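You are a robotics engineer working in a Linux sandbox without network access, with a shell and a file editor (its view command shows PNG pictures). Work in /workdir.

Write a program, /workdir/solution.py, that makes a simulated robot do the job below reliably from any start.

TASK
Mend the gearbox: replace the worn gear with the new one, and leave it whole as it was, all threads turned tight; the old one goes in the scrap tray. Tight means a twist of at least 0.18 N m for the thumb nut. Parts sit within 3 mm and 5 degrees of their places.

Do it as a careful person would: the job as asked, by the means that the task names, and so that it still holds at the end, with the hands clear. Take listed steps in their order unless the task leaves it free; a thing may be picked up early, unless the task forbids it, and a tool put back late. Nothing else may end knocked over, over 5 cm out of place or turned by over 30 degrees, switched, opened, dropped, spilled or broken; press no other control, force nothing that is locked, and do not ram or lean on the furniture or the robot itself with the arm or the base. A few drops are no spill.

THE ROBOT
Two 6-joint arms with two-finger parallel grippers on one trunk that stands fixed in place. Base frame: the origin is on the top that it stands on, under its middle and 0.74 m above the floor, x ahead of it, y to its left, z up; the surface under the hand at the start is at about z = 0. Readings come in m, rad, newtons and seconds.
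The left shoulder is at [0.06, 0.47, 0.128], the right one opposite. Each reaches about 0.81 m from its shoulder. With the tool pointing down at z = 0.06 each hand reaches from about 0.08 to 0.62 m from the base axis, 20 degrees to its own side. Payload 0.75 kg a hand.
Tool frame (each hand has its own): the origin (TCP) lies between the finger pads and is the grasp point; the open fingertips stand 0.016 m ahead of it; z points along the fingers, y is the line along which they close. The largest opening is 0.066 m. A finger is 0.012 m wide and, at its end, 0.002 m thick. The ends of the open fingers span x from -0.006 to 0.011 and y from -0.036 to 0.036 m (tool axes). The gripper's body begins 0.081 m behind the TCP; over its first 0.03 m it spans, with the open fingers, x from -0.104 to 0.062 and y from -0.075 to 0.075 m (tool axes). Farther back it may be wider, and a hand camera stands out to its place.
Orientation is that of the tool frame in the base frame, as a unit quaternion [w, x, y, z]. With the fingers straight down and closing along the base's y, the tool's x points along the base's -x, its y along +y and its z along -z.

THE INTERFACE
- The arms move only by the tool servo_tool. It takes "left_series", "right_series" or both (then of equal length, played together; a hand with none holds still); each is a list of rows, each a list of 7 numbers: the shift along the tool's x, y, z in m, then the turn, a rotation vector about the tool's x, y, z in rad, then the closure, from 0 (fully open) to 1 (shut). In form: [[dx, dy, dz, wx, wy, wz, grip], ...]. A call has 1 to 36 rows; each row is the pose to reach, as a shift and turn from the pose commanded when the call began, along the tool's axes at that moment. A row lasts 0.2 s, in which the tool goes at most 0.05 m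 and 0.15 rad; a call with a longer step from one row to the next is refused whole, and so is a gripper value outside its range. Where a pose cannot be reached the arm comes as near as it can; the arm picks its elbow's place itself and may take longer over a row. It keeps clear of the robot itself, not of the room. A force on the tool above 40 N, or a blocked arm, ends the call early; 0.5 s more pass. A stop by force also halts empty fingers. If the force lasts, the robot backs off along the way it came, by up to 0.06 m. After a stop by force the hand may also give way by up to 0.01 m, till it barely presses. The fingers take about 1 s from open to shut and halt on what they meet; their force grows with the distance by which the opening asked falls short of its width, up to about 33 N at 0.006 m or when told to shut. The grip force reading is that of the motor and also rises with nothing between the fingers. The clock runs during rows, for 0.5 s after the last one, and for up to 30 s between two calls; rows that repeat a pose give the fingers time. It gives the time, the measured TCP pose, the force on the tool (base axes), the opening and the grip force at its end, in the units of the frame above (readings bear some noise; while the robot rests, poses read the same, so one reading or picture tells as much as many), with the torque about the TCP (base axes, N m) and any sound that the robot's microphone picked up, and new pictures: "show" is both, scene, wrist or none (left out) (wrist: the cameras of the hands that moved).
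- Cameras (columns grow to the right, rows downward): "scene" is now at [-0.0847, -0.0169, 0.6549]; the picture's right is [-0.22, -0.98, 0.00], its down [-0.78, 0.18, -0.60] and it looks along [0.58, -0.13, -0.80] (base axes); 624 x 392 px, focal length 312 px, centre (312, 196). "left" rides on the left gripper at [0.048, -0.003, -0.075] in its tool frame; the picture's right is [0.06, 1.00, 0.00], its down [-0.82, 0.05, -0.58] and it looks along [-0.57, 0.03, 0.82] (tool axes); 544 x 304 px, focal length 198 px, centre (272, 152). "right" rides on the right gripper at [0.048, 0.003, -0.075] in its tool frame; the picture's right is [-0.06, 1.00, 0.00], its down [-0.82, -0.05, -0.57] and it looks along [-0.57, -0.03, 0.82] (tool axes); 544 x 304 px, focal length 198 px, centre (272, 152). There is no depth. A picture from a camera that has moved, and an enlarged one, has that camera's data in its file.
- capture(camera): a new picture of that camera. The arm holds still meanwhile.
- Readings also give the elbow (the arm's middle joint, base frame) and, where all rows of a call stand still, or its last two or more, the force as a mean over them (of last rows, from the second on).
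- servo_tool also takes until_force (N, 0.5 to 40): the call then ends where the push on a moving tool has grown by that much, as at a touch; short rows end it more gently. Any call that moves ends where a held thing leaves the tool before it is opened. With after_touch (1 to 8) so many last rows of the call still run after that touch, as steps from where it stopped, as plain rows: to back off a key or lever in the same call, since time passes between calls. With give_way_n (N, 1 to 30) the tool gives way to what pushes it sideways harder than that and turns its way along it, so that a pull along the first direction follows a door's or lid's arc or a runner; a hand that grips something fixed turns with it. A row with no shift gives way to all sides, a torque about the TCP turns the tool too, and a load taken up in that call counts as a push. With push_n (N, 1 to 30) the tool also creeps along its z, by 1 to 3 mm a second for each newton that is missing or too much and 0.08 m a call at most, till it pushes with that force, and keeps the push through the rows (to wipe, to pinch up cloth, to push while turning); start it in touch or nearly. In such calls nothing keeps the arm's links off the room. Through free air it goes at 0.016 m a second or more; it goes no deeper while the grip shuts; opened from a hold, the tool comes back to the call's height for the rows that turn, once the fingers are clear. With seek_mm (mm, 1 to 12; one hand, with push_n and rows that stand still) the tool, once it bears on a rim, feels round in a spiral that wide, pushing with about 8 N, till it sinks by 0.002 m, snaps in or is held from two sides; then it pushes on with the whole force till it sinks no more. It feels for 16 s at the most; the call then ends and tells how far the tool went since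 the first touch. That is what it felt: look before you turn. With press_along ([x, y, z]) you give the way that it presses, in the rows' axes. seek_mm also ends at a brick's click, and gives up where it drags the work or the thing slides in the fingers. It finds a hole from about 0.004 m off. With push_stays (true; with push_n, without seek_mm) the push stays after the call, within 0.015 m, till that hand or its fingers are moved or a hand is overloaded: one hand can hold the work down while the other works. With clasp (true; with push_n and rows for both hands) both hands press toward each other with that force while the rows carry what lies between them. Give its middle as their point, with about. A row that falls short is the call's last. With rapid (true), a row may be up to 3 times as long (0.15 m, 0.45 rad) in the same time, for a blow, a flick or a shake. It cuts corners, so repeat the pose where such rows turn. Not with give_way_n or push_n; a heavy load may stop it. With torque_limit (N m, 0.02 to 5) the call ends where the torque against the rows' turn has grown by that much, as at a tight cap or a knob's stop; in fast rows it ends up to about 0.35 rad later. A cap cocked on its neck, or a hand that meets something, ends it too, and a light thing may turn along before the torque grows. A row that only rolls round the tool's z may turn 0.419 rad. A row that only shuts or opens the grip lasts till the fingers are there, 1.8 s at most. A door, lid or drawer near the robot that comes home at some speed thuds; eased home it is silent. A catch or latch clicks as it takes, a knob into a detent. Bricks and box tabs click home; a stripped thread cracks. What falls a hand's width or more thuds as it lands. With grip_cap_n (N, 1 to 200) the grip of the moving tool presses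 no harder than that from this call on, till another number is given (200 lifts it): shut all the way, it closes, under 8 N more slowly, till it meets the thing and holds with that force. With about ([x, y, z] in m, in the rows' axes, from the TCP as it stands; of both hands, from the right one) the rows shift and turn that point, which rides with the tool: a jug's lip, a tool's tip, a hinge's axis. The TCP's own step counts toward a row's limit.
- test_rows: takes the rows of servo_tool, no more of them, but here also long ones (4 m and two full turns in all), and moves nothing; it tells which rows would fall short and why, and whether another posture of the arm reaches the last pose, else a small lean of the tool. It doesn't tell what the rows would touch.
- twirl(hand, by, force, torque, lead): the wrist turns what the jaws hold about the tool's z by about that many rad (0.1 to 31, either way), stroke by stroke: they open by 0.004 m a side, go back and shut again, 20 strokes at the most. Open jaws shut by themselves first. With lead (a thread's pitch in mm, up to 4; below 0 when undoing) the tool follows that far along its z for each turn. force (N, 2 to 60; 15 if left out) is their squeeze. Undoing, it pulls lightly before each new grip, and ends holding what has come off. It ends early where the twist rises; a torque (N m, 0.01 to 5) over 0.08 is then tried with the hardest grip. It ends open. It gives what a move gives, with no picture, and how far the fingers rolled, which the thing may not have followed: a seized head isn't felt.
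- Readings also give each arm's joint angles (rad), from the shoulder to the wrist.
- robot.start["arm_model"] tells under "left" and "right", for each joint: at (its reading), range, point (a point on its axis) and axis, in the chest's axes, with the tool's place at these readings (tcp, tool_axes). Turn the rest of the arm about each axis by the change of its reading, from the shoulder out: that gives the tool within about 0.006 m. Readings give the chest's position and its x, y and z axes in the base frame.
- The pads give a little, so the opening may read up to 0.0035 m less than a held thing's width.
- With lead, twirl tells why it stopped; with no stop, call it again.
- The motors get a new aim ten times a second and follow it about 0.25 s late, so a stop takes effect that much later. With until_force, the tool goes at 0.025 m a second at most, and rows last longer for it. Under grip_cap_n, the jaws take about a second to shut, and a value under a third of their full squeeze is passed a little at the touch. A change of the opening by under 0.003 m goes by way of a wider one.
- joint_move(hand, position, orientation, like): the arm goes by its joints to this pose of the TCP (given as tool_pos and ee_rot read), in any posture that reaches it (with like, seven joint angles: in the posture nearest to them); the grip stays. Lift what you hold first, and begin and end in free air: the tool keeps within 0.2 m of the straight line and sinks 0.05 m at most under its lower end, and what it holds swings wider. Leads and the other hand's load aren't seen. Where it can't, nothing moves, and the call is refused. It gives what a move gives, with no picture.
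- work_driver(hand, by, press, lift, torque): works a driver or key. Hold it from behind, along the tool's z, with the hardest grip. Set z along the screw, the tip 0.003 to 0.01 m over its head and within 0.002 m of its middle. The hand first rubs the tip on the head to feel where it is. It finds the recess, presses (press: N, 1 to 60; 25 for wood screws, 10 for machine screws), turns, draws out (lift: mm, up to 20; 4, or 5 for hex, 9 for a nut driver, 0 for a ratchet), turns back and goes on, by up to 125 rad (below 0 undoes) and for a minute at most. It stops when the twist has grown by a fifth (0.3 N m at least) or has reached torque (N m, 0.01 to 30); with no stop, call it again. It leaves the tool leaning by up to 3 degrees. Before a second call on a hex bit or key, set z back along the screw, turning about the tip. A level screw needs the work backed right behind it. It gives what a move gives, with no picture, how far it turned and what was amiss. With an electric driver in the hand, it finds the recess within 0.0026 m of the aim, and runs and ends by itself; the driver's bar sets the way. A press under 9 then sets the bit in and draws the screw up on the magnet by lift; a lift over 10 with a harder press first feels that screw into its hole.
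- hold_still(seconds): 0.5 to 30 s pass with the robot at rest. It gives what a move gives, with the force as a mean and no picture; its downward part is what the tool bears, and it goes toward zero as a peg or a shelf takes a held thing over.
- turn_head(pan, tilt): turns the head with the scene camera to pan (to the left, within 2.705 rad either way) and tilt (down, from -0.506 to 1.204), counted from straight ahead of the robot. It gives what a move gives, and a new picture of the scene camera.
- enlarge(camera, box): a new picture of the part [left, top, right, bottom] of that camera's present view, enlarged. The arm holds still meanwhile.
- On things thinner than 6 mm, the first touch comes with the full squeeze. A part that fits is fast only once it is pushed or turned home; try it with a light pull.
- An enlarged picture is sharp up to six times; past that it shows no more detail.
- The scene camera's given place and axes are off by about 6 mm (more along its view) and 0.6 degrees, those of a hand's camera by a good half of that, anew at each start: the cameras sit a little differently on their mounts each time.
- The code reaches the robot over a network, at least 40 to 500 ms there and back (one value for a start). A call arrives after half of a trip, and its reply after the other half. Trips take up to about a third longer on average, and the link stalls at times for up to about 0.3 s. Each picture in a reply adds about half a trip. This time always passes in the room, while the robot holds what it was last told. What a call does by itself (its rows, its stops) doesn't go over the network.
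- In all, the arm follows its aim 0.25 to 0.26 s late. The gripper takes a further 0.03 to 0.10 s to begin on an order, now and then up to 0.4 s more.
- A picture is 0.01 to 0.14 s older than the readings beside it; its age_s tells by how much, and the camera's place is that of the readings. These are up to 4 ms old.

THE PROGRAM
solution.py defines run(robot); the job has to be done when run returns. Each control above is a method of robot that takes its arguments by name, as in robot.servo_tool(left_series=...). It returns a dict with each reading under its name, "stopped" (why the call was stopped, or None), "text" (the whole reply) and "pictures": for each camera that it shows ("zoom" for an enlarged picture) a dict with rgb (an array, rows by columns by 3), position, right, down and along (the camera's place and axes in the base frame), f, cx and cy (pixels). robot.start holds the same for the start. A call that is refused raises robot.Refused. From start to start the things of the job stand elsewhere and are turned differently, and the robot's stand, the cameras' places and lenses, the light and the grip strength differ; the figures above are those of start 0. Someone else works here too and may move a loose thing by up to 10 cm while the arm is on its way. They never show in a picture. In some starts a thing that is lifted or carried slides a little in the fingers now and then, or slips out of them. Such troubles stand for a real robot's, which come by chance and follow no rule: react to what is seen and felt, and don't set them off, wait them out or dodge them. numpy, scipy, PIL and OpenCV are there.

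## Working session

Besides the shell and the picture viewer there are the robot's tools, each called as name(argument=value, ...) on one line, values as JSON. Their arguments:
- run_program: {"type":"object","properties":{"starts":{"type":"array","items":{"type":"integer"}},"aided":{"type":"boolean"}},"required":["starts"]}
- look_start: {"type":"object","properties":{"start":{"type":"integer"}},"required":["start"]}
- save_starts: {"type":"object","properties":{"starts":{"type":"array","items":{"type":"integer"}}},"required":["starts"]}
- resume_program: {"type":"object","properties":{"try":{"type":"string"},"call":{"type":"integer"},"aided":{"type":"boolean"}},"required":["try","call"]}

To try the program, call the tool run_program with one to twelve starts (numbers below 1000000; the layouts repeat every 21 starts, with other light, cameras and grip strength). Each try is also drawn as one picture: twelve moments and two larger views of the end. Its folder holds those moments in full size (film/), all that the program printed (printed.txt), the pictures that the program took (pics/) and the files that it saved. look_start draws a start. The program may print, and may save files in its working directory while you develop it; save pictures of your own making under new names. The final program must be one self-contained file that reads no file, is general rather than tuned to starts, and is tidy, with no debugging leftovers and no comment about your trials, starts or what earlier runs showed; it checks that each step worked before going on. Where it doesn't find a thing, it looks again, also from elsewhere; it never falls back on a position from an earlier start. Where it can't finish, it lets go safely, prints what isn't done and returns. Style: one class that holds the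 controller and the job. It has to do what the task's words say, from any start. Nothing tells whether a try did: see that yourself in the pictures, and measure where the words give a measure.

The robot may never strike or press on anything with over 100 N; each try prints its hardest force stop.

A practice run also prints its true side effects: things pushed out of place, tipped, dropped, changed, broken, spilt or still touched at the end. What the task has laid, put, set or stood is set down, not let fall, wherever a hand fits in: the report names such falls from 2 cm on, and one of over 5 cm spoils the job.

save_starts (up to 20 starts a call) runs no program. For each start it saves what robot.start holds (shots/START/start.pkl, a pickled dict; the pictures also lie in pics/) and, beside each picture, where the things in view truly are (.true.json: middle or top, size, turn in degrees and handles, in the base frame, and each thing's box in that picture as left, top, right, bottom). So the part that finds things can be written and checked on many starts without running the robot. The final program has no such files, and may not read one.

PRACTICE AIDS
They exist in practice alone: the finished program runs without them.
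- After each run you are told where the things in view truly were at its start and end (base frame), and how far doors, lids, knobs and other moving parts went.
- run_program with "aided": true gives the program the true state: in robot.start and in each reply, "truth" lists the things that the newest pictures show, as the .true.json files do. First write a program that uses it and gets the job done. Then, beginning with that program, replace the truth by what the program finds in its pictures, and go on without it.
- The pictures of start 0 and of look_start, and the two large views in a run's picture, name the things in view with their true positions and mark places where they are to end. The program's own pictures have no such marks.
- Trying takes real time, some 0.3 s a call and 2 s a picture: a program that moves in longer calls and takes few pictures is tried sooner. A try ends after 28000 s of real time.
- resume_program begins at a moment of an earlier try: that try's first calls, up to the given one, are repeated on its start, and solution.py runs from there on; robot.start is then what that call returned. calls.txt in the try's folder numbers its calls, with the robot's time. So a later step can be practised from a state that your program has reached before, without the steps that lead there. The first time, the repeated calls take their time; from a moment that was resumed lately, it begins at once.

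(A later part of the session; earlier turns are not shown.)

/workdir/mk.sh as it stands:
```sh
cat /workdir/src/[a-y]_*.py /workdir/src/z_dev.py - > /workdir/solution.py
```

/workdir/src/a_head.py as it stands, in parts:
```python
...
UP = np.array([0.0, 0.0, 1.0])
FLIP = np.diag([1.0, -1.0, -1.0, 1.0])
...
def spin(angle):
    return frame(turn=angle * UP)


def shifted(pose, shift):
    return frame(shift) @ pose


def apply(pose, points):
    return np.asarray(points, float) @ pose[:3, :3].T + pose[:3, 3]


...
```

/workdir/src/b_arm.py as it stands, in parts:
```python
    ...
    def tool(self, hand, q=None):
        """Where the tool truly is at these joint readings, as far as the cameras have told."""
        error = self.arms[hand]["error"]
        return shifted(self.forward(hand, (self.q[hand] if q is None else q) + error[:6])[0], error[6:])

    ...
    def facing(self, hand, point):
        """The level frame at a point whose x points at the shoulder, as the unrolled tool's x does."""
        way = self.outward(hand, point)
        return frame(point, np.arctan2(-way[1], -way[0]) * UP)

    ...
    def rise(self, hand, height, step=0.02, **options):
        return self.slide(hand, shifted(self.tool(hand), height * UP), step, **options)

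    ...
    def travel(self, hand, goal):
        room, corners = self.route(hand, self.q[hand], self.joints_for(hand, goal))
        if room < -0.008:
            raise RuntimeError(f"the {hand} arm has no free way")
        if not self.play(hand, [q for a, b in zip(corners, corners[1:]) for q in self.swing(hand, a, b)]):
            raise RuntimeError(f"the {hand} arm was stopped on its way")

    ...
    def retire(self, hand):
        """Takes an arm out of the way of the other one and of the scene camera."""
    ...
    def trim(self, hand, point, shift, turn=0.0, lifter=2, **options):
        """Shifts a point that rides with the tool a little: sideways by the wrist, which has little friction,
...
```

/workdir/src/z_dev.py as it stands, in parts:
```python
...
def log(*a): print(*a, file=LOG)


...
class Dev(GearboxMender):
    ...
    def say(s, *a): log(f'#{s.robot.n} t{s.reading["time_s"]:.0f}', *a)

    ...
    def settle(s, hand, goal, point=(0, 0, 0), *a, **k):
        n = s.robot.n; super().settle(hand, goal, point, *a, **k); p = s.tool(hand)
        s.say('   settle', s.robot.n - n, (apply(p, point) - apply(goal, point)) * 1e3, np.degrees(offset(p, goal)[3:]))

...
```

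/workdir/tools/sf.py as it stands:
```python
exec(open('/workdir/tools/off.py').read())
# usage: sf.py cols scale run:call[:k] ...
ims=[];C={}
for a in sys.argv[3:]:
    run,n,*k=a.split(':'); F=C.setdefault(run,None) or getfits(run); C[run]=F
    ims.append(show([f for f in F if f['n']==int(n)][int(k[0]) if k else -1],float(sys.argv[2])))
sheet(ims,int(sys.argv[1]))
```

```bash
cd /workdir; for r in 022_start0 022_start101; do echo == $r; sed -n '/grasp thumb/,$p' runs/$r/log.txt | cut -c1-130 | grep -v -E 'route|held|truth gear|grasp' | head -62; done
```

```text
== 022_start0
#107 t201    fit housing [ 1.16 -0.24 -0.36] [ 0.01 -0.01 -0.04] 0.71
#115 t210    settle 8 [ 0.44 -1.01 -1.37] [-0.27 -0.08 -0.23]
#117 t210    fit housing [-0.13 -0.25  0.18] [ 0.01 -0.    0.04] 0.7
#125 t219    settle 8 [ 0.44 -0.57 -1.46] [-0.14 -0.25 -0.14]
#127 t219    fit housing [ 0.06  2.77 -0.28] [ 0.   -0.    0.18] 0.64
#129 t222    settle 2 [-0.06 -0.3  -0.14] [-0.57  0.34 -0.16]
#131 t222    fit housing [ 0.37 -0.04  0.04] [-0.01  0.   -0.03] 0.64
#132 t225    at thumb nut [-2.94  0.95 13.45] [ 0.43 -0.52 89.76] F [-3.0, 2.7, 6.9] T [0.05, 0.02, 0.07]
#133 t226    at thumb nut [-4.39  1.19 13.66] [ 0.52 -0.37 89.65] F [-2.5, 1.8, 10.4] T [0.12, 0.09, 0.03]
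#142 t235    settle 8 [ 0.68 -1.99  4.53] [-0.21  0.66 -0.13]
#144 t235    fit housing [-0.09 -0.05  0.38] [-0.01 -0.   -0.  ] 0.68
#149 t241    settle 5 [ 0.26  0.21 -1.08] [0.31 0.78 0.11]
#151 t241    fit housing [-0.36  0.08 -0.28] [ 0.   -0.   -0.05] 0.66
#152 t244    at thumb nut [ 1.38 -0.14 13.5 ] [-1.4  -1.35 89.92] F [-4.1, 3.9, 7.0] T [0.05, 0.02, 0.03]
#153 t245    at thumb nut [ 1.15 -0.08 13.5 ] [-1.48 -1.5  89.77] F [-1.7, 2.8, 7.9] T [-0.06, -0.04, 0.04]
#160 t252    settle 6 [-0.2   0.3   0.03] [0.06 0.53 0.18]
#162 t252    fit housing [ 0.33 -0.08  0.09] [-0.01 -0.    0.07] 0.68
#163 t254    at thumb nut [ 1.2   0.53 13.43] [-0.64 -0.86 89.94] F [-3.1, 3.1, 6.8] T [0.03, 0.05, 0.02]
#164 t256    at thumb nut [ 0.54  0.7  13.53] [-0.56 -0.7  89.94] F [-2.8, 3.6, 6.3] T [0.01, -0.06, 0.02]
#167 t259    settle 2 [-0.26  0.06 -0.75] [0.03 0.14 0.09]
#169 t259    fit housing [-0.23  0.1  -0.07] [-0.01  0.    0.05] 0.63
#170 t262    at thumb nut [-1.25  0.38 13.42] [-0.58 -0.58 90.14] F [-1.4, 2.9, 4.6] T [0.07, 0.04, 0.01]
#171 t263    at thumb nut [-1.75  0.99 13.32] [-0.67 -0.74 90.55] F [-1.2, 1.6, 5.2] T [0.07, 0.07, 0.07]
#180 t272    settle 8 [-0.61 -0.18  3.7 ] [ 0.58  1.07 -0.11]
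#182 t272    fit housing [ 0.17  0.02 -0.22] [-0.01 -0.   -0.24] 0.66
#183 t275    at thumb nut [ 0.3   1.95 13.58] [-1.94 -1.51 89.98] F [-4.1, 4.8, 8.5] T [0.11, -0.05, 0.03]
#184 t276    at thumb nut [-0.35  2.06 13.48] [-2.02 -1.26 89.72] F [-0.3, 2.3, 12.0] T [0.15, 0.01, 0.03]
#193 t285    settle 8 [-0.08  0.27  0.92] [ 0.33 -0.12  0.07]
#195 t285    fit housing [0.16 0.09 0.29] [-0.01  0.    0.23] 0.66
#196 t287    at thumb nut [-0.93 -2.58  8.4 ] [-1.34 -0.14 90.01] F [-1.1, 2.3, -0.4] T [-0.04, 0.01, 0.01]
      truth thumb nut [0.388, 0.05, 0.074] -171.0 1
#198 t287    fit housing [-0.09 -0.27  0.16] [-0.   -0.    0.01] 0.62
#198 t287    fit housing [-0.09 -0.26  0.16] [-0.   -0.    0.02] 0.61
#198 t287    fit housing [-0.09 -0.27  0.16] [-0.   -0.    0.01] 0.61
#198 t287    at thumb nut [-0.8  -2.33  8.23] [-1.34 -0.14 90.  ] F [-1.1, 2.3, -0.4] T [-0.04, 0.01, 0.01]
#200 t292    settle 1 [ 0.06 -0.15  1.06] [-0.22 -0.24  0.26]
#202 t292    fit housing [-0.16  0.   -0.22] [-0.01 -0.   -0.14] 0.68
#203 t294    at thumb nut [-0.69  1.1  13.08] [-0.45 -0.42 90.1 ] F [-4.3, 3.4, 9.4] T [0.02, -0.01, 0.06]
#204 t296    at thumb nut [-1.94  1.35 13.29] [-0.42 -0.54 90.1 ] F [-2.7, 3.1, 8.8] T [0.14, 0.03, 0.04]
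#206 t298    settle 1 [-0.17 -0.08  1.16] [1.05 0.81 0.01]
#208 t298    fit housing [ 0.04  0.26 -0.06] [-0.01 -0.    0.02] 0.69
#209 t301    at thumb nut [-1.43  0.44 13.25] [-1.94 -1.   89.86] F [-3.0, 4.3, 8.3] T [0.06, 0.06, 0.05]
#210 t302    at thumb nut [-3.4   0.89 13.47] [-1.57 -0.89 89.71] F [-2.4, 2.2, 6.5] T [0.1, 0.06, 0.05]
#214 t306    settle 3 [ 0.01  0.12 -1.32] [-0.07  0.1  -0.14]
#216 t306    fit housing [-0.07  0.01  0.03] [-0.02 -0.    0.07] 0.7
#217 t309    at thumb nut [ 1.2  -0.4  13.44] [-0.33 -0.25 89.77] F [-3.7, 1.5, 3.5] T [-0.02, 0.02, -0.01]
#218 t310    at thumb nut [ 0.7  -0.33 13.43] [-0.57 -0.32 90.03] F [-2.9, 3.6, 3.9] T [-0.01, 0.0, 0.05]
#222 t314    settle 3 [0.17 0.18 0.57] [-0.31 -0.4  -0.13]
#224 t314    fit housing [ 0.12  0.01 -0.06] [-0.02 -0.    0.04] 0.66
#225 t317    at thumb nut [-1.46 -0.19 13.52] [-0.2  -0.11 89.71] F [-3.3, 4.3, 9.3] T [0.03, -0.02, 0.04]
#226 t318    at thumb nut [-1.78  0.02 13.51] [-0.41 -0.3  89.51] F [-1.9, 3.4, 9.3] T [0.11, 0.0, 0.05]
#235 t328    settle 8 [ 1.77 -0.46  0.41] [0.26 0.69 0.14]
#237 t328    fit housing [-0.05 -0.18  0.19] [-0.01 -0.   -0.03] 0.69
#238 t330    settle 1 [-0.31 -0.32  0.41] [0.34 1.1  0.15]
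#240 t330    fit housing [-0.14 -0.11  0.05] [-0.01 -0.   -0.02] 0.66
#241 t332    at thumb nut [ 0.71  2.1  13.35] [-1.39 -1.67 90.27] F [-1.5, 2.7, 5.3] T [0.11, 0.05, 0.03]
#242 t334    at thumb nut [ 0.54  2.2  13.34] [-1.51 -1.71 90.27] F [-1.9, 3.7, 6.5] T [0.06, -0.06, 0.01]
#251 t342    settle 8 [-0.62 -0.24  0.88] [-0.24  0.04 -0.3 ]
#253 t342    fit housing [ 0.19  0.42 -0.26] [-0.01 -0.    0.01] 0.69
#254 t345    at thumb nut [-1.64 -0.92 13.4 ] [-0.13 -0.31 89.84] F [-2.6, 1.3, 10.8] T [0.17, 0.08, 0.05]
#255 t347    at thumb nut [-2.22 -0.85 13.51] [-0.16 -0.19 89.84] F [-3.2, 3.7, 7.0] T [0.07, 0.05, 0.04]
#256 t348 FAIL the thumb nut does not go onto its shaft
== 022_start101
#88 t197    fit housing [1.42 0.21 1.96] [ 0.02 -0.    0.15] 0.82
#91 t201    settle 3 [0.4  0.18 0.08] [-0.2   0.17  0.  ]
#93 t201    fit housing [-0.8  -0.31 -2.15] [0.02 0.   0.03] 0.75
#94 t204    at thumb nut [ 0.51 -0.07  6.64] [-1.07 -1.17 90.07] F [-3.9, 4.4, 3.3] T [-0.02, -0.04, 0.1]
      truth thumb nut [0.389, 0.05, 0.072] -169.0 0
#96 t204    fit housing [ 0.03 -0.05  0.07] [ 0.01 -0.   -0.03] 0.68
#96 t204    at thumb nut [ 0.49 -0.01  6.57] [-1.07 -1.16 90.1 ] F [-3.9, 4.4, 3.3] T [-0.02, -0.04, 0.1]
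#105 t213    settle 8 [-1.03  0.02 -0.15] [ 0.08  0.57 -0.26]
#107 t213    fit housing [ 0.7   0.04 -0.27] [ 0.02 -0.   -0.05] 0.71
#108 t216    settle 1 [0.28 0.03 0.52] [-0.76 -0.17  0.16]
#110 t216    fit housing [ 0.1  -0.22  0.14] [0.02 0.   0.01] 0.71
#111 t218    at thumb nut [-2.89  0.68 13.63] [ 0.9   0.12 89.94] F [-4.8, 4.6, 6.1] T [-0.01, 0.02, 0.03]
#112 t220    at thumb nut [-5.42  1.54 13.62] [ 1.23  0.35 89.74] F [-3.1, 3.1, 7.4] T [0.12, 0.06, 0.03]
#117 t225    settle 4 [-0.17  0.1   1.75] [-0.13 -0.29 -0.19]
#119 t225    fit housing [ 1.05 -0.59  0.05] [0.04 0.   0.09] 0.94
#127 t234    settle 8 [-1.26  0.23  2.13] [ 0.3 -0.   0.2]
#129 t234    fit housing [-1.    0.88 -0.04] [ 0.02  0.   -0.05] 0.73
#137 t243    settle 8 [ 1.02 -1.57  1.81] [-0.45 -0.66 -0.26]
#139 t243    fit housing [-0.43  2.27  0.07] [-0.    0.    0.27] 0.67
#142 t247    settle 3 [-0.38 -0.07  1.48] [-0.61  0.01  0.05]
#143 t249    at thumb nut [-0.1   1.56 12.46] [-0.07 -0.76 89.68] F [-1.9, 1.5, 9.8] T [0.14, 0.05, 0.06]
#144 t250    at thumb nut [-0.31  2.37 11.57] [-0.2  -0.81 89.32] F [-2.0, 3.8, 6.6] T [0.08, -0.02, 0.04]
#153 t260    settle 8 [-1.07  1.34  0.57] [ 1.5   0.92 -0.05]
#155 t260    fit housing [0.45 0.48 0.01] [-0.01  0.   -0.06] 0.59
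#155 t260    fit housing [0.45 0.46 0.01] [-0.01  0.   -0.07] 0.57
#155 t260    fit housing [0.45 0.48 0.01] [-0.01  0.   -0.05] 0.57
#157 t264    settle 2 [ 0.29 -0.19 -1.97] [ 0.18 -0.17  0.09]
#159 t264    fit housing [-0.84 -2.84 -0.14] [-0.01 -0.   -0.12] 0.68
#167 t273    settle 8 [0.15 0.29 1.09] [ 0.67 -0.6  -0.21]
#169 t273    fit housing [ 0.64  1.06 -0.13] [ 0.01 -0.   -0.14] 0.56
#169 t273    fit housing [ 0.64  1.06 -0.13] [ 0.01 -0.   -0.14] 0.56
#169 t273    fit housing [ 0.65 -0.07 -0.13] [-0.01 -0.   -0.08] 0.72
#170 t278    at thumb nut [-0.89 -0.18 13.36] [-0.93  0.6  89.77] F [-1.6, 2.1, 5.8] T [0.02, 0.03, 0.03]
#171 t279    at thumb nut [-2.94  0.58 13.52] [-0.42  0.77 89.45] F [-0.6, 2.1, 6.3] T [0.06, 0.05, 0.02]
#179 t288    settle 7 [ 0.1  -0.22  0.33] [ 0.44 -0.76 -0.09]
#181 t288    fit housing [-1.45  0.12  0.05] [-0.01 -0.    0.08] 0.7
#186 t294    settle 5 [-0.19 -0.23  0.59] [ 0.18 -0.89 -0.08]
#188 t294    fit housing [ 1.29 -0.33 -0.25] [-0.01 -0.   -0.01] 0.69
#189 t296    settle 1 [-0.05 -0.28  1.06] [ 0.6  -0.7  -0.23]
#191 t296    fit housing [-0.19  0.06  0.3 ] [-0.01 -0.   -0.08] 0.72
#192 t298    at thumb nut [-3.74  1.1  13.18] [-0.64  0.69 89.74] F [-2.0, 2.7, 9.5] T [0.12, 0.08, 0.02]
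#193 t300    at thumb nut [-5.57  2.19 12.52] [-0.44  0.48 89.65] F [-3.8, 4.3, 8.8] T [0.06, 0.04, 0.0]
#201 t308    settle 7 [ 0.08 -0.28  0.87] [ 0.12 -0.12  0.22]
#203 t308    fit housing [-0.07 -0.04 -0.13] [-0.01 -0.   -0.03] 0.73
#211 t316    settle 8 [-1.57  0.66  0.85] [ 0.97 -0.04  0.12]
#213 t316    fit housing [0.15 0.2  0.15] [-0.01  0.    0.14] 0.73
#221 t326    settle 8 [0.18 0.65 2.33] [ 1.31 -0.31  0.13]
#223 t326    fit housing [-1.34  2.6  -0.15] [ 0.   -0.   -2.31] 0.39
#223 t326    fit housing [-0.88  1.03  0.03] [ 0.01  0.   -0.06] 0.5
#223 t326    fit housing [-0.88  1.03  0.03] [ 0.01  0.   -0.06] 0.5
#231 t337    settle 8 [-0.04  1.46 -1.07] [ 0.6  -0.1   0.11]
#232 t339    at thumb nut [-0.23  0.64 14.08] [-0.67 -0.21 90.32] F [-4.9, 6.0, 7.2] T [0.05, 0.0, 0.04]
#233 t340    at thumb nut [-1.9   1.74 14.31] [-0.3  -0.51 90.28] F [-4.3, 2.6, 6.9] T [0.11, 0.1, 0.0]
#242 t349    settle 8 [-0.46  0.41 -0.25] [0.93 0.03 0.06]
#244 t349    fit housing [ 0.1   0.67 -0.49] [ 0.  -0.  -1.5] 0.36
#244 t349    fit housing [ 0.11  0.67 -0.48] [ 0.  -0.  -1.5] 0.36
#244 t349    fit housing [ 0.11  0.67 -0.47] [ 0.  -0.  -1.5] 0.37
#244 t349 FAIL the housing is not where it was seen
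```

```bash
cd /workdir; ls runs/022_start0 | head -20; sed -n 107,112p runs/022_start0/calls.txt | cut -c1-400; ls tools; python3 tools/sf.py 2 1 022_start0:117 022_start0:127 022_start101:93 022_start101:223
```

```text
calls.txt
film
film.png
fits.pkl
log.txt
pics
printed.txt
solution.py
107 201.7 s enlarge
108 203.1 s servo_tool
109 204.1 s servo_tool
110 205.1 s servo_tool
111 206.1 s servo_tool
112 207.0 s servo_tool
base.py
ctl.py
dev.py
fing.py
lib.py
mont.py
off.py
sf.py
sv.py
vis.py
```

View /tmp/m.png

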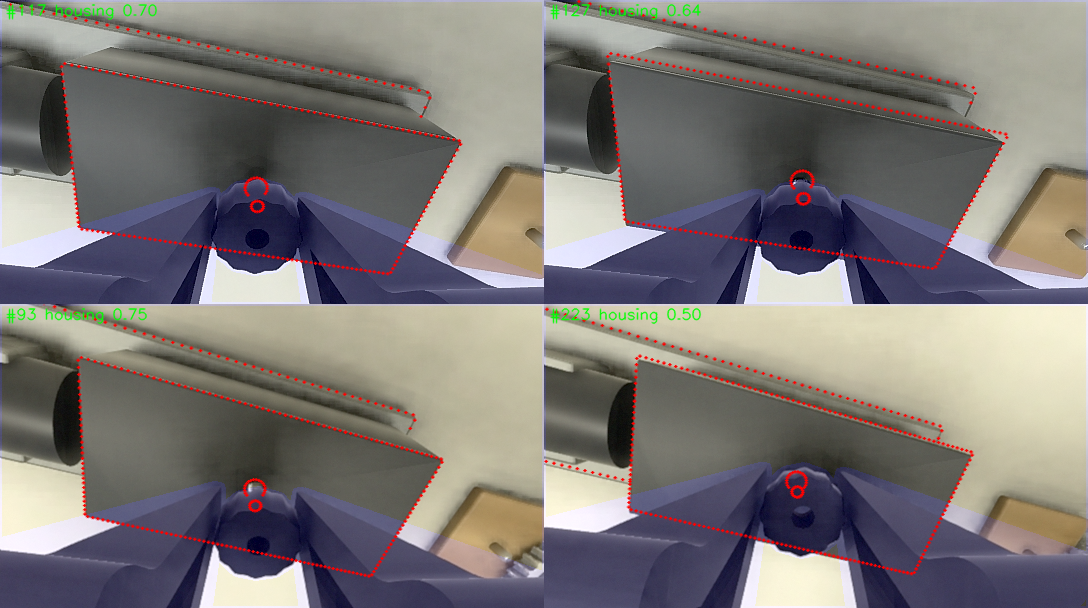

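```bash
cd /workdir; python3 - <<'E'
p='src/z_dev.py'; s=open(p).read()
s+='''
    def play(s, hand, path, touch=False, **o):
        path = list(path); q0 = s.q[hand].copy(); l0 = s.arms[hand]['lag'].copy(); p0 = s.tool(hand)[:3, 3]
        r = super().play(hand, path, touch, **o)
        if s.__dict__.get('joints'):
            s.say('      want', ((path[-1] - q0) * 1e3).round(1), 'got', ((s.q[hand] - q0) * 1e3).round(1), 'lag', (s.arms[hand]['lag'] * 1e3).round(1), 'miss', (apply(inv(s.facing(hand, p0)), s.tool(hand)[:3, 3]) - apply(inv(s.facing(hand, p0)), s.tool(hand, path[-1])[:3, 3])) * 1e3)
        return r
'''
open(p,'w').write(s)
E
sh mk.sh <<'E'
def run(robot):
    s = Dev(robot); rng = np.random.default_rng(1); P = np.array([0, 0, .018])
    spot = np.array([.53, .235, .10]); s.retire('left')
    for k in range(10):
        g = s.facing('left', spot + rng.uniform(-.003, .003, 3)) @ spin(np.pi / 2 * (k % 2)) @ FLIP
        s.joints = False; s.travel('left', shifted(g, .008 * UP)); s.joints = True
        s.say('SETTLE', k); s.settle('left', g, P, .0005, .0028)
        s.say('LOWER'); s.trim('left', apply(s.tool('left'), P), -.015 * UP, lifter=1, touch=True)
        s.joints = False; s.rise('left', .02, .008)
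E
```

```text
(no output)
```

run_program(starts=[0,101])

```text
start 0: the program ran to its end; ended at 138 s after 88 calls; force stops 0; side effects: none; picture: runs/023_start0/film.png
truly, at the start (base frame, m): gear middle [0.204, 0.034, 0.013], turned -172.0 degrees; gear cover middle [0.389, 0.049, 0.035], turned 135.0 degrees; thumb nut middle [0.389, 0.049, 0.066], turned 135.0 degrees; scrap tray top [0.541, -0.136, 0.004], turned 118.0 degrees; paper cup middle [0.279, -0.039, 0.056], turned 120.0 degrees; leaflet middle [0.202, -0.226, 0.133], turned 136.0 degrees; drive housing middle [0.418, 0.02, 0.036], turned 135.0 degrees; scrap tray middle [0.541, -0.136, 0.014], turned 118.0 degrees
truly, at the end (base frame, m): gear middle [0.204, 0.034, 0.013], turned -172.0 degrees; gear cover middle [0.389, 0.049, 0.035], turned 135.0 degrees; thumb nut middle [0.389, 0.049, 0.066], turned 135.0 degrees; scrap tray top [0.541, -0.136, 0.004], turned 118.0 degrees; paper cup middle [0.279, -0.039, 0.056], turned 120.0 degrees; leaflet middle [0.202, -0.226, 0.133], turned 136.0 degrees; drive housing middle [0.418, 0.02, 0.036], turned 135.0 degrees; scrap tray middle [0.541, -0.136, 0.014], turned 118.0 degrees

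start 101: the program ran to its end; ended at 137 s after 88 calls; force stops 0; side effects: none; picture: runs/023_start101/film.png
truly, at the start (base frame, m): gear middle [0.267, 0.212, 0.02], turned -47.0 degrees; gear cover middle [0.389, 0.049, 0.035], turned 135.0 degrees; thumb nut middle [0.389, 0.049, 0.066], turned 135.0 degrees; scrap tray top [0.549, -0.146, 0.004], turned 120.0 degrees; paper cup middle [0.279, -0.039, 0.056], turned 120.0 degrees; leaflet middle [0.184, -0.22, 0.133], turned 136.0 degrees; drive housing middle [0.418, 0.02, 0.036], turned 135.0 degrees; scrap tray middle [0.549, -0.146, 0.014], turned 120.0 degrees
truly, at the end (base frame, m): gear middle [0.267, 0.212, 0.02], turned -47.0 degrees; gear cover middle [0.389, 0.049, 0.035], turned 135.0 degrees; thumb nut middle [0.389, 0.049, 0.066], turned 135.0 degrees; scrap tray top [0.549, -0.146, 0.004], turned 120.0 degrees; paper cup middle [0.279, -0.039, 0.056], turned 120.0 degrees; leaflet middle [0.184, -0.22, 0.133], turned 136.0 degrees; drive housing middle [0.418, 0.02, 0.036], turned 135.0 degrees; scrap tray middle [0.549, -0.146, 0.014], turned 120.0 degrees
```

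```bash
cd /workdir; for r in 023_start0; do grep -v route runs/$r/log.txt | sed 's/  */ /g; s/^#[0-9]* t[0-9]*//' | cut -c1-170 | head -75; done; grep -A1 LOWER runs/023_start101/log.txt | grep want | sed 's/  */ /g'; grep settle runs/023_start101/log.txt
```

```text
 SETTLE 0
 settle 0 [-0.45 -0.19 1.24] [ 0.68 0.9 -0.04]
 LOWER
 want [ 0. 28.6 0. -0. -6.1 0. ] got [ -0.1 25.8 10.7 2.8 -24.8 -0.8] lag [ 0.1 15.8 -10.7 -2.8 17.2 -3.2] miss [-1.28 0.5 -1.77]
 SETTLE 1
 want [ 0.4 7.5 17.4 4.7 -17.3 7.3] got [-0.3 15.5 3. 8.1 -8.8 8.9] lag [ 0.3 13. 4. 2. -1.5 4. ] miss [-1.38 0.29 0.06]
 want [ 0. 0. 0. -1.6 6.2 -2.5] got [-0.1 -1.3 5.3 -3.6 5.5 3. ] lag [ 0.1 1.3 0. -2. 1.5 -4. ] miss [ 1.05 -0.44 -0.91]
 want [ 0. 0. 0. 2.2 -5.1 -5.6] got [-0.5 -0.5 3.9 8.7 -9.8 -8.5] lag [ 0.5 0.5 0. 2. -1.5 -4. ] miss [-0.05 1.04 -0.89]
 want [ 0. 0. 0. -5.3 0.3 2.4] got [ 0.7 -0.6 0.7 -11.7 -0.3 4.6] lag [-0.7 0.6 -0.7 -2. 0.3 -4. ] miss [ 0.02 -0.91 0.11]
 want [ 0. 0. 0. 4.7 -0. -1.4] got [ 0.3 0.4 2.7 6.2 -1.6 1.4] lag [-0.3 -0.4 -2.7 2. 1.5 -4. ] miss [ 0.32 0.45 -1. ]
 want [ 0. 0. 0. -2.2 -1.6 -2.4] got [ 0.4 0.7 1.3 -0.2 -9.3 -6.9] lag [-0.4 -0.7 -1.3 -2. -1.5 -4. ] miss [-1.2 0.57 -0.8 ]
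 want [ 0. 0. 0. -2.8 6. 4.9] got [-0.2 -2. 4.9 -5.7 10. 10.3] lag [ 0.2 2. 0. -2. 1.5 -4. ] miss [ 1.89 -0.7 -0.4 ]
 want [ 0. 0. 0. 3.5 -9.3 -5.8] got [-0.3 0.4 -0.8 5.5 -1. -6.4] lag [ 0.3 -0.4 0.8 2. -1.5 -4. ] miss [1.49 0.25 0.02]
 settle 8 [-1.59 0.48 -3.84] [ 0.15 0.63 -0.01]
 LOWER
 want [ 0. 28.4 0. 0. -6.5 -0. ] got [ 0.5 23.8 -1.4 -0.2 -10.8 -5.7] lag [-0.5 17.6 1.4 0.2 2.7 1.7] miss [-1.38 0.22 2.82]
 SETTLE 2
 want [ -0.3 1. 28.4 3. -34.2 0.6] got [ -0.9 -0.8 31.8 1.6 -41.7 -0.9] lag [ 0.9 0.8 4. 2. -1.5 0.9] miss [-0.77 -0.55 -0.1 ]
 want [0. 0. 0. 2.6 4. 0.9] got [-0.5 -0.1 -0.1 9.1 12.5 0.6] lag [ 0.5 0.1 0.1 2. 1.5 -3.7] miss [1.66 1.04 0.1 ]
 want [ 0. 0. 0. -5.3 -8.3 -0.3] got [ 0.5 -1. 1.4 -9.1 -12.7 -4.5] lag [-0.5 1. -1.4 -2. -1.5 -4. ] miss [-0.58 -0.51 0.11]
 want [0. 0. 0. 2.6 3. 4.8] got [-0.5 -0.7 0.9 2.4 1.3 9.5] lag [ 0.5 0.7 -0.9 2. 1.5 -4. ] miss [-0.15 -0.3 0.1 ]
 settle 4 [0.3 0.19 0.2 ] [-0.16 -0.2 0.29]
 LOWER
 want [ 0. 28.4 0. 0. -5.9 -0. ] got [ 0.5 28.8 -2.1 0.7 -6.3 0.4] lag [-0.5 12.6 2.1 -0.7 -1.1 -4.4] miss [-0.57 0.4 0.42]
 SETTLE 3
 want [ 1.6 1.7 26.1 1.1 -29.5 3.1] got [ 0. -0.8 23.3 7.4 -34.4 1.9] lag [ 4. 0.8 4. 2. -1.5 4. ] miss [-1.69 0.41 2.17]
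 want [ 0. 0. 5. -2.4 2.8 -0.8] got [ 1.2 -0.8 3.4 -4.7 8.7 -1. ] lag [-1.2 0.8 4. -2. 1.5 -3.8] miss [0.76 0.16 0.91]
 want [ 0. 0. 0. -0.6 -3.8 1.7] got [ -0.8 0.5 0.8 -0.9 -11.3 2.1] lag [ 0.8 -0.5 -0.8 -1.7 -1.5 -4. ] miss [-1.3 -0.47 -0.5 ]
 want [ 0. 0. 0. 2.2 6.5 -1.4] got [-0.1 0.5 -1.2 4.3 12.8 1.1] lag [ 0.1 -0.5 1.2 2. 1.5 -4. ] miss [0.99 0.37 0.11]
 want [ 0. 0. 0. -1.9 -5. -2.6] got [ 0.3 0.3 -0.3 -8.6 -5.3 -0.5] lag [-0.3 -0.3 0.3 -2. -1.5 -4. ] miss [-0.12 -1.19 -0.1 ]
 want [ 0. 0. 0. 6.1 0.6 -1.8] got [ 0.1 1.3 -2. 9. 1.5 -3.7] lag [-0.1 -1.3 2. 2. 0.6 -4. ] miss [-0.24 0.63 -0.1 ]
 want [ 0. 0. 0. -3.2 1.1 2. ] got [ 0.2 -2.1 -0.7 -6.6 5.8 3.7] lag [-0.2 2.1 0.7 -2. 1.5 -4. ] miss [ 0.72 -0.58 1.3 ]
 want [ 0. 0. 0. 3. -3.4 -1.5] got [ 0. 1.6 -2.5 8.5 -12.8 -3.7] lag [-0. -1.6 2.5 2. -1.5 -4. ] miss [-2.4 1.11 -0.1 ]
 settle 8 [ 1.77 -2.24 2.17] [-0.68 -0.42 -0.09]
 LOWER
 want [ 0. 28.6 0. 0. -5.7 -0. ] got [-0.5 28. 3.2 0.3 -5. -0.7] lag [ 0.5 13.6 -3.2 -0.3 -2.2 -3.3] miss [ 0.87 -0.22 -0.59]
 SETTLE 4
 want [ -1. 3.7 27.4 2.9 -27.6 3.2] got [ -0.5 3.8 27.4 4.8 -28.3 1. ] lag [-4. 13. 4. 2. -1.5 4. ] miss [-0.12 0.64 -0.12]
 want [ 0. 0. 0. -3.1 0.6 2.9] got [-0.4 0.8 -0.1 -5.9 0.7 10.5] lag [ 0.4 -0.8 0.1 -2. 1.4 -4. ] miss [ 0.01 -0.76 -0.4 ]
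 want [ 0. 0. 0. 3.8 -0.1 -8.1] got [ -0.1 0.6 -1.7 4.4 2.1 -12.8] lag [ 0.1 -0.6 1.7 2. -1.5 -4. ] miss [0.07 0.06 0.2 ]
 settle 3 [-0.11 -0.02 -0.32] [ 0.03 0.11 -0.26]
 LOWER
 want [ 0. 28.6 0. 0. -6.2 -0. ] got [-0. 34.3 -5. 0.6 -0.7 3.8] lag [ 0. 7.3 5. -0.6 -7. -7.8] miss [ 0.14 0.09 -1.48]
 SETTLE 5
 want [ -2.1 6.2 18.2 1. -26.1 -2. ] got [ -4. 1.4 21.7 2.3 -38.2 -4.3] lag [-4. 13. 4. 0.8 -1.5 -4. ] miss [-1.72 -0.76 1.48]
 want [ 0. 0. 0. 3.4 9. -0.1] got [-0.5 2.5 -8.2 5.6 23.2 -1. ] lag [ 0.5 -2.5 0. 2. 1.5 -3.1] miss [1.01 0.19 1.11]
 want [ 0. 0. 6. -1. -12.2 0.2] got [ -0. 0.4 0.7 -2.2 -16.6 2.9] lag [ 0. -0.4 4. -0.8 -1.5 -4. ] miss [-2.08 -0.25 1.4 ]
 want [ 0. 0. 5. 1.2 4.5 -2.6] got [-0. 0.8 13. 3.3 0. -4.9] lag [ 0. -0.8 4. 2. 1.5 -4. ] miss [ 0.97 0.39 -2.78]
 want [ 0. 0. 0. -2. -4.8 2.1] got [-0.1 -0.9 1.6 -4.5 -1.1 0.4] lag [ 0.1 0.9 -1.6 -2. -1.5 -2.3] miss [ 1.1 -0.55 0. ]
 want [ 0. 0. 0. 2.8 -5.4 1.6] got [-0.5 0.1 0.8 2.5 -8.8 0.8] lag [ 0.5 -0.1 -0.8 2. -1.5 -3.3] miss [-0.49 -0.32 -0.3 ]
 want [0. 0. 0. 1.5 2.4 0.1] got [ 0.1 0.3 -0.2 3. 6.4 4.2] lag [-0.1 -0.3 0.2 2. 1.5 -4. ] miss [ 0.76 0.33 -0.1 ]
 want [ 0. 0. 0. -1.6 -3.8 -4.1] got [-0.1 -0.3 -0.2 -5.1 -2.7 -8.4] lag [ 0.1 0.3 0.2 -2. -1.5 -4. ] miss [ 0.19 -0.75 0.2 ]
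 settle 8 [ 0.19 0.82 -2.32] [-0.26 -0.02 -0.27]
 LOWER
 want [ 0. 28.5 0. 0. -6.4 -0. ] got [ 0.8 38.2 -1.8 3.1 -11. 3. ] lag [-0.8 3.3 1.8 -3.1 3.1 -7. ] miss [-0.89 1.03 -4.58]
 SETTLE 6
 want [ 0.8 11. 13.2 -3. -19.4 -4.4] got [ -0.2 12.5 9.9 -1. -18. -8. ] lag [ 4. 13. 4. -2. -1.5 -4. ] miss [-0.46 -0.15 0.2 ]
 settle 1 [ 0.47 -0.11 0.2 ] [-0.11 0.03 -0.13]
 LOWER
 want [ 0. 28.6 0. 0. -5.8 -0. ] got [-0.4 30.6 1.2 -1.8 -4.6 -0.7] lag [ 0.4 11. -1.2 1.8 -2.7 -3.3] miss [ 0.6 -0.58 -1.38]
 SETTLE 7
 want [ -0.1 5.7 24.2 4.7 -22.3 2.4] got [ -0.2 2.3 26.5 8.5 -23.5 6.2] lag [ 0.2 13. 4. 2. -1.5 4. ] miss [0.2 0.67 1.12]
 want [ 0. 0. 0. -3.4 -0.7 -3.9] got [ 0.1 0.6 2. -8.3 -0.6 -3.5] lag [-0.1 -0.6 -2. -2. -1.5 -4. ] miss [ 0.51 -0.93 -0.9 ]
 want [ 0. 0. 0. 4.7 -2.6 -0.3] got [ 0.7 0.2 -2.1 8.7 -4.6 -0.2] lag [-0.7 -0.2 2.1 2. -1.5 -4. ] miss [-0.88 1.17 0.5 ]
 want [ 0. 0. 0. -5.7 4.4 0.8] got [-0.1 -2.2 2.9 -4.6 10.6 -2.4] lag [ 0.1 2.2 -2.9 -2. 1.5 -0.9] miss [1.86 0.16 0.31]
 want [ 0. 0. 0. -0.8 -9.1 3. ] got [-0.7 2.4 -3.6 -2. -7.1 -0.5] lag [ 0.7 -2.4 0. -0.9 -1.5 -0.5] miss [-0.37 -0.6 -0.2 ]
 want [0. 0. 0. 2.9 1.6 2.6] got [ 0.5 -1.1 0.7 2.4 4.3 3. ] lag [-0.5 1.1 -0.7 2. 1.5 -4. ] miss [0.66 0.15 0.4 ]
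 want [ 0. 0. 0. -0.6 -3.2 0.2] got [ -0.8 0.5 -1.2 -2.6 -10.3 -0.5] lag [ 0.8 -0.5 1.2 -0. -1.5 -3.2] miss [-1.69 -0.82 0.1 ]
 want [ 0. 0. 0. 3.9 8.4 -0.2] got [ 1.1 -0.4 1.4 3. 5.6 0.8] lag [-1.1 0.4 -1.4 2. 1.5 -4. ] miss [-0.25 0.38 -0.19]
 settle 8 [ 0.09 -0.45 1.12] [-0.13 -0.22 -0.01]
 LOWER
 want [ 0. 28.6 0. 0. -5.5 -0. ] got [ -0.1 31. 5.2 0.3 -10.1 -4.6] lag [ 0.1 10.6 -5.2 -0.3 3.1 0.6] miss [ 0.43 0. -2.79]
 SETTLE 8
 want [ -0.5 7. 15.3 0.9 -18.4 2.6] got [-0.2 16.8 3.1 4.7 -8.7 -0.2] lag [ 0.2 13. 4. 2. -1.5 4. ] miss [-0.58 0.88 -1.55]
 want [ 0. 0. 0. -4.4 2.1 3.1] got [-0.2 -0.5 0.6 -8.2 -0.2 14.7] lag [ 0.2 0.5 -0.6 -2. 1.5 -4. ] miss [-0.33 -0.87 0.1 ]
#9 t14 want [ 0. 28.6 0. -0. -6.2 0.1] got [-0.4 31.7 -2.6 1.7 -4.9 -0.4] lag [ 0.4 9.9 2.6 -1.7 -2.8 -3.5] miss [-0.21 0.14 -0.88]
#17 t27 want [ 0. 28.4 0. 0. -6.3 -0. ] got [ 0.2 30.3 -0.3 -1.4 -4.9 0.3] lag [-0.2 11.2 0.3 1.4 -2.8 -4.3] miss [ 0.28 -0.18 -0.88]
#25 t40 want [ 0. 28.4 0. 0. -6. -0. ] got [ 0.2 28. 1.6 1.8 -13.6 3.9] lag [-0.2 13.4 -1.6 -1.8 6.1 -7.9] miss [-1.15 0.45 -0.28]
#36 t56 want [ 0. 28.8 0. 0. -6.1 -0. ] got [ 0.4 33.7 -1.9 -1.8 -2.3 0.5] lag [-0.4 8.1 1.9 1.8 -5.3 -4.6] miss [ 0.51 -0.18 -1.98]
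#44 t69 want [ 0. 28.7 0. -0. -5.8 0. ] got [-0.1 38.6 -8.7 -2.3 -4.8 4.6] lag [ 0.1 3. 8.7 2.3 -2.6 -8.6] miss [-1.46 -0.49 -2.68]
#50 t80 want [ 0. 28.5 0. 0. -6.1 -0. ] got [ 0.3 26.6 5.2 -5. -16.1 0.8] lag [-0.3 14.9 -5.2 5. 8.5 -4.8] miss [-0.84 -0.85 -0.58]
#61 t95 want [ 0. 28.6 0. 0. -5.5 -0. ] got [ 0.2 37. -1.1 0.2 -9.2 2.1] lag [-0.2 4.7 1.1 -0.2 2.2 -6.1] miss [-0.65 0.13 -4.08]
#72 t111 want [ 0. 28.5 0. 0. -5.3 -0. ] got [ 0.2 28. -1.4 3.5 -5.6 -4.7] lag [-0.2 13.6 1.4 -3.5 -1.2 0.7] miss [-0.42 0.8 0.71]
#83 t127 want [ 0. 28.4 0. 0. -5.7 -0.1] got [ 0.1 29.4 1.8 -0.9 -8.5 -2. ] lag [-0.1 12. -1.8 0.9 1.3 -2.1] miss [-0.07 -0.13 -1.09]
#87 t136 want [ 0. 28.6 0. 0. -5.5 -0. ] got [-0.6 32.4 2.1 -0.4 0.5 -5.1] lag [ 0.6 9.2 -2.1 0.4 -7.5 1. ] miss [ 1.86 -0.4 -2.59]
#8 t13    settle 5 [0.27 0.37 0.54] [ 0.56 -0.13  0.06]
#16 t26    settle 5 [-0.47 -0.1  -1.64] [-0.1  -0.06  0.05]
#24 t38    settle 5 [ 0.06 -0.14 -0.3 ] [ 0.05  0.22 -0.18]
#35 t54    settle 8 [-1.43 -0.26 -0.53] [-0.12  0.19 -0.26]
#43 t67    settle 5 [-0.44 -0.1   2.68] [ 0.09 -0.14 -0.15]
#49 t78    settle 3 [-0.23 -0.13 -0.02] [-0.08  0.35 -0.02]
#60 t94    settle 8 [-0.69  0.24  2.3 ] [0.05 0.22 0.09]
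#71 t110    settle 8 [ 1.65 -0.2   2.72] [-0.27 -0.44  0.24]
#82 t126    settle 8 [ 0.22 -1.27  1.75] [-0.7   0.04  0.07]
#86 t134    settle 1 [-0.    0.34  1.18] [-0.29 -0.18  0.43]
```

```bash
cd /workdir; cat > /tmp/t5.py <<'E'
import re,numpy as np
np.set_printoptions(precision=1,suppress=True)
for run in ('023_start0','023_start101'):
    R=[]
    for l in open(f'/workdir/runs/{run}/log.txt'):
        if 'want' in l:
            a=[np.array(x.split(),float) for x in re.findall(r'\[([^\]]*)\]',l)]; R.append(a)
    for j in (3,4,5):
        rev=[];same=[]
        for p,c in zip(R,R[1:]):
            if abs(c[0][1])<.05 and abs(c[0][2])<.05 and abs(c[0][j])>.6:
                (rev if p[2][j]*c[0][j]<0 else same).append((c[1][j]-c[0][j])*np.sign(c[0][j]))
        print(run,j,'rev',len(rev),round(np.mean(rev),1),round(np.std(rev),1),'same',len(same),round(np.mean(same),1),round(np.std(same),1))
    M=np.array([c[3] for c in R if abs(c[0][1])<.05 and abs(c[0][2])<.05]); print('miss sd',M.std(0))
    G=np.array([c[1] for c in R if abs(c[0][1])<.05 and abs(c[0][2])<.05]); print('got sd',G.std(0)); print(np.corrcoef((G[1:,2],G[:-1,2])))
E
python3 /tmp/t5.py
```

```text
023_start0 3 rev 35 2.7 2.2 same 6 2.2 2.2
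023_start0 4 rev 30 3.6 5.7 same 8 4.3 2.4
023_start0 5 rev 17 -0.1 3.0 same 18 2.3 3.9
miss sd [1.1 0.7 0.6]
got sd [0.5 1.1 2.6 6.2 9.1 6.1]
[[ 1. -0.]
 [-0.  1.]]
023_start101 3 rev 22 2.4 2.5 same 11 1.6 2.6
023_start101 4 rev 35 3.0 4.6 same 6 6.5 2.5
023_start101 5 rev 17 -0.0 2.3 same 19 1.1 3.2
miss sd [1.1 0.6 0.5]
got sd [ 0.5  1.3  2.6  5.5 10.2  4.8]
[[ 1.  -0.2]
 [-0.2  1. ]]
```

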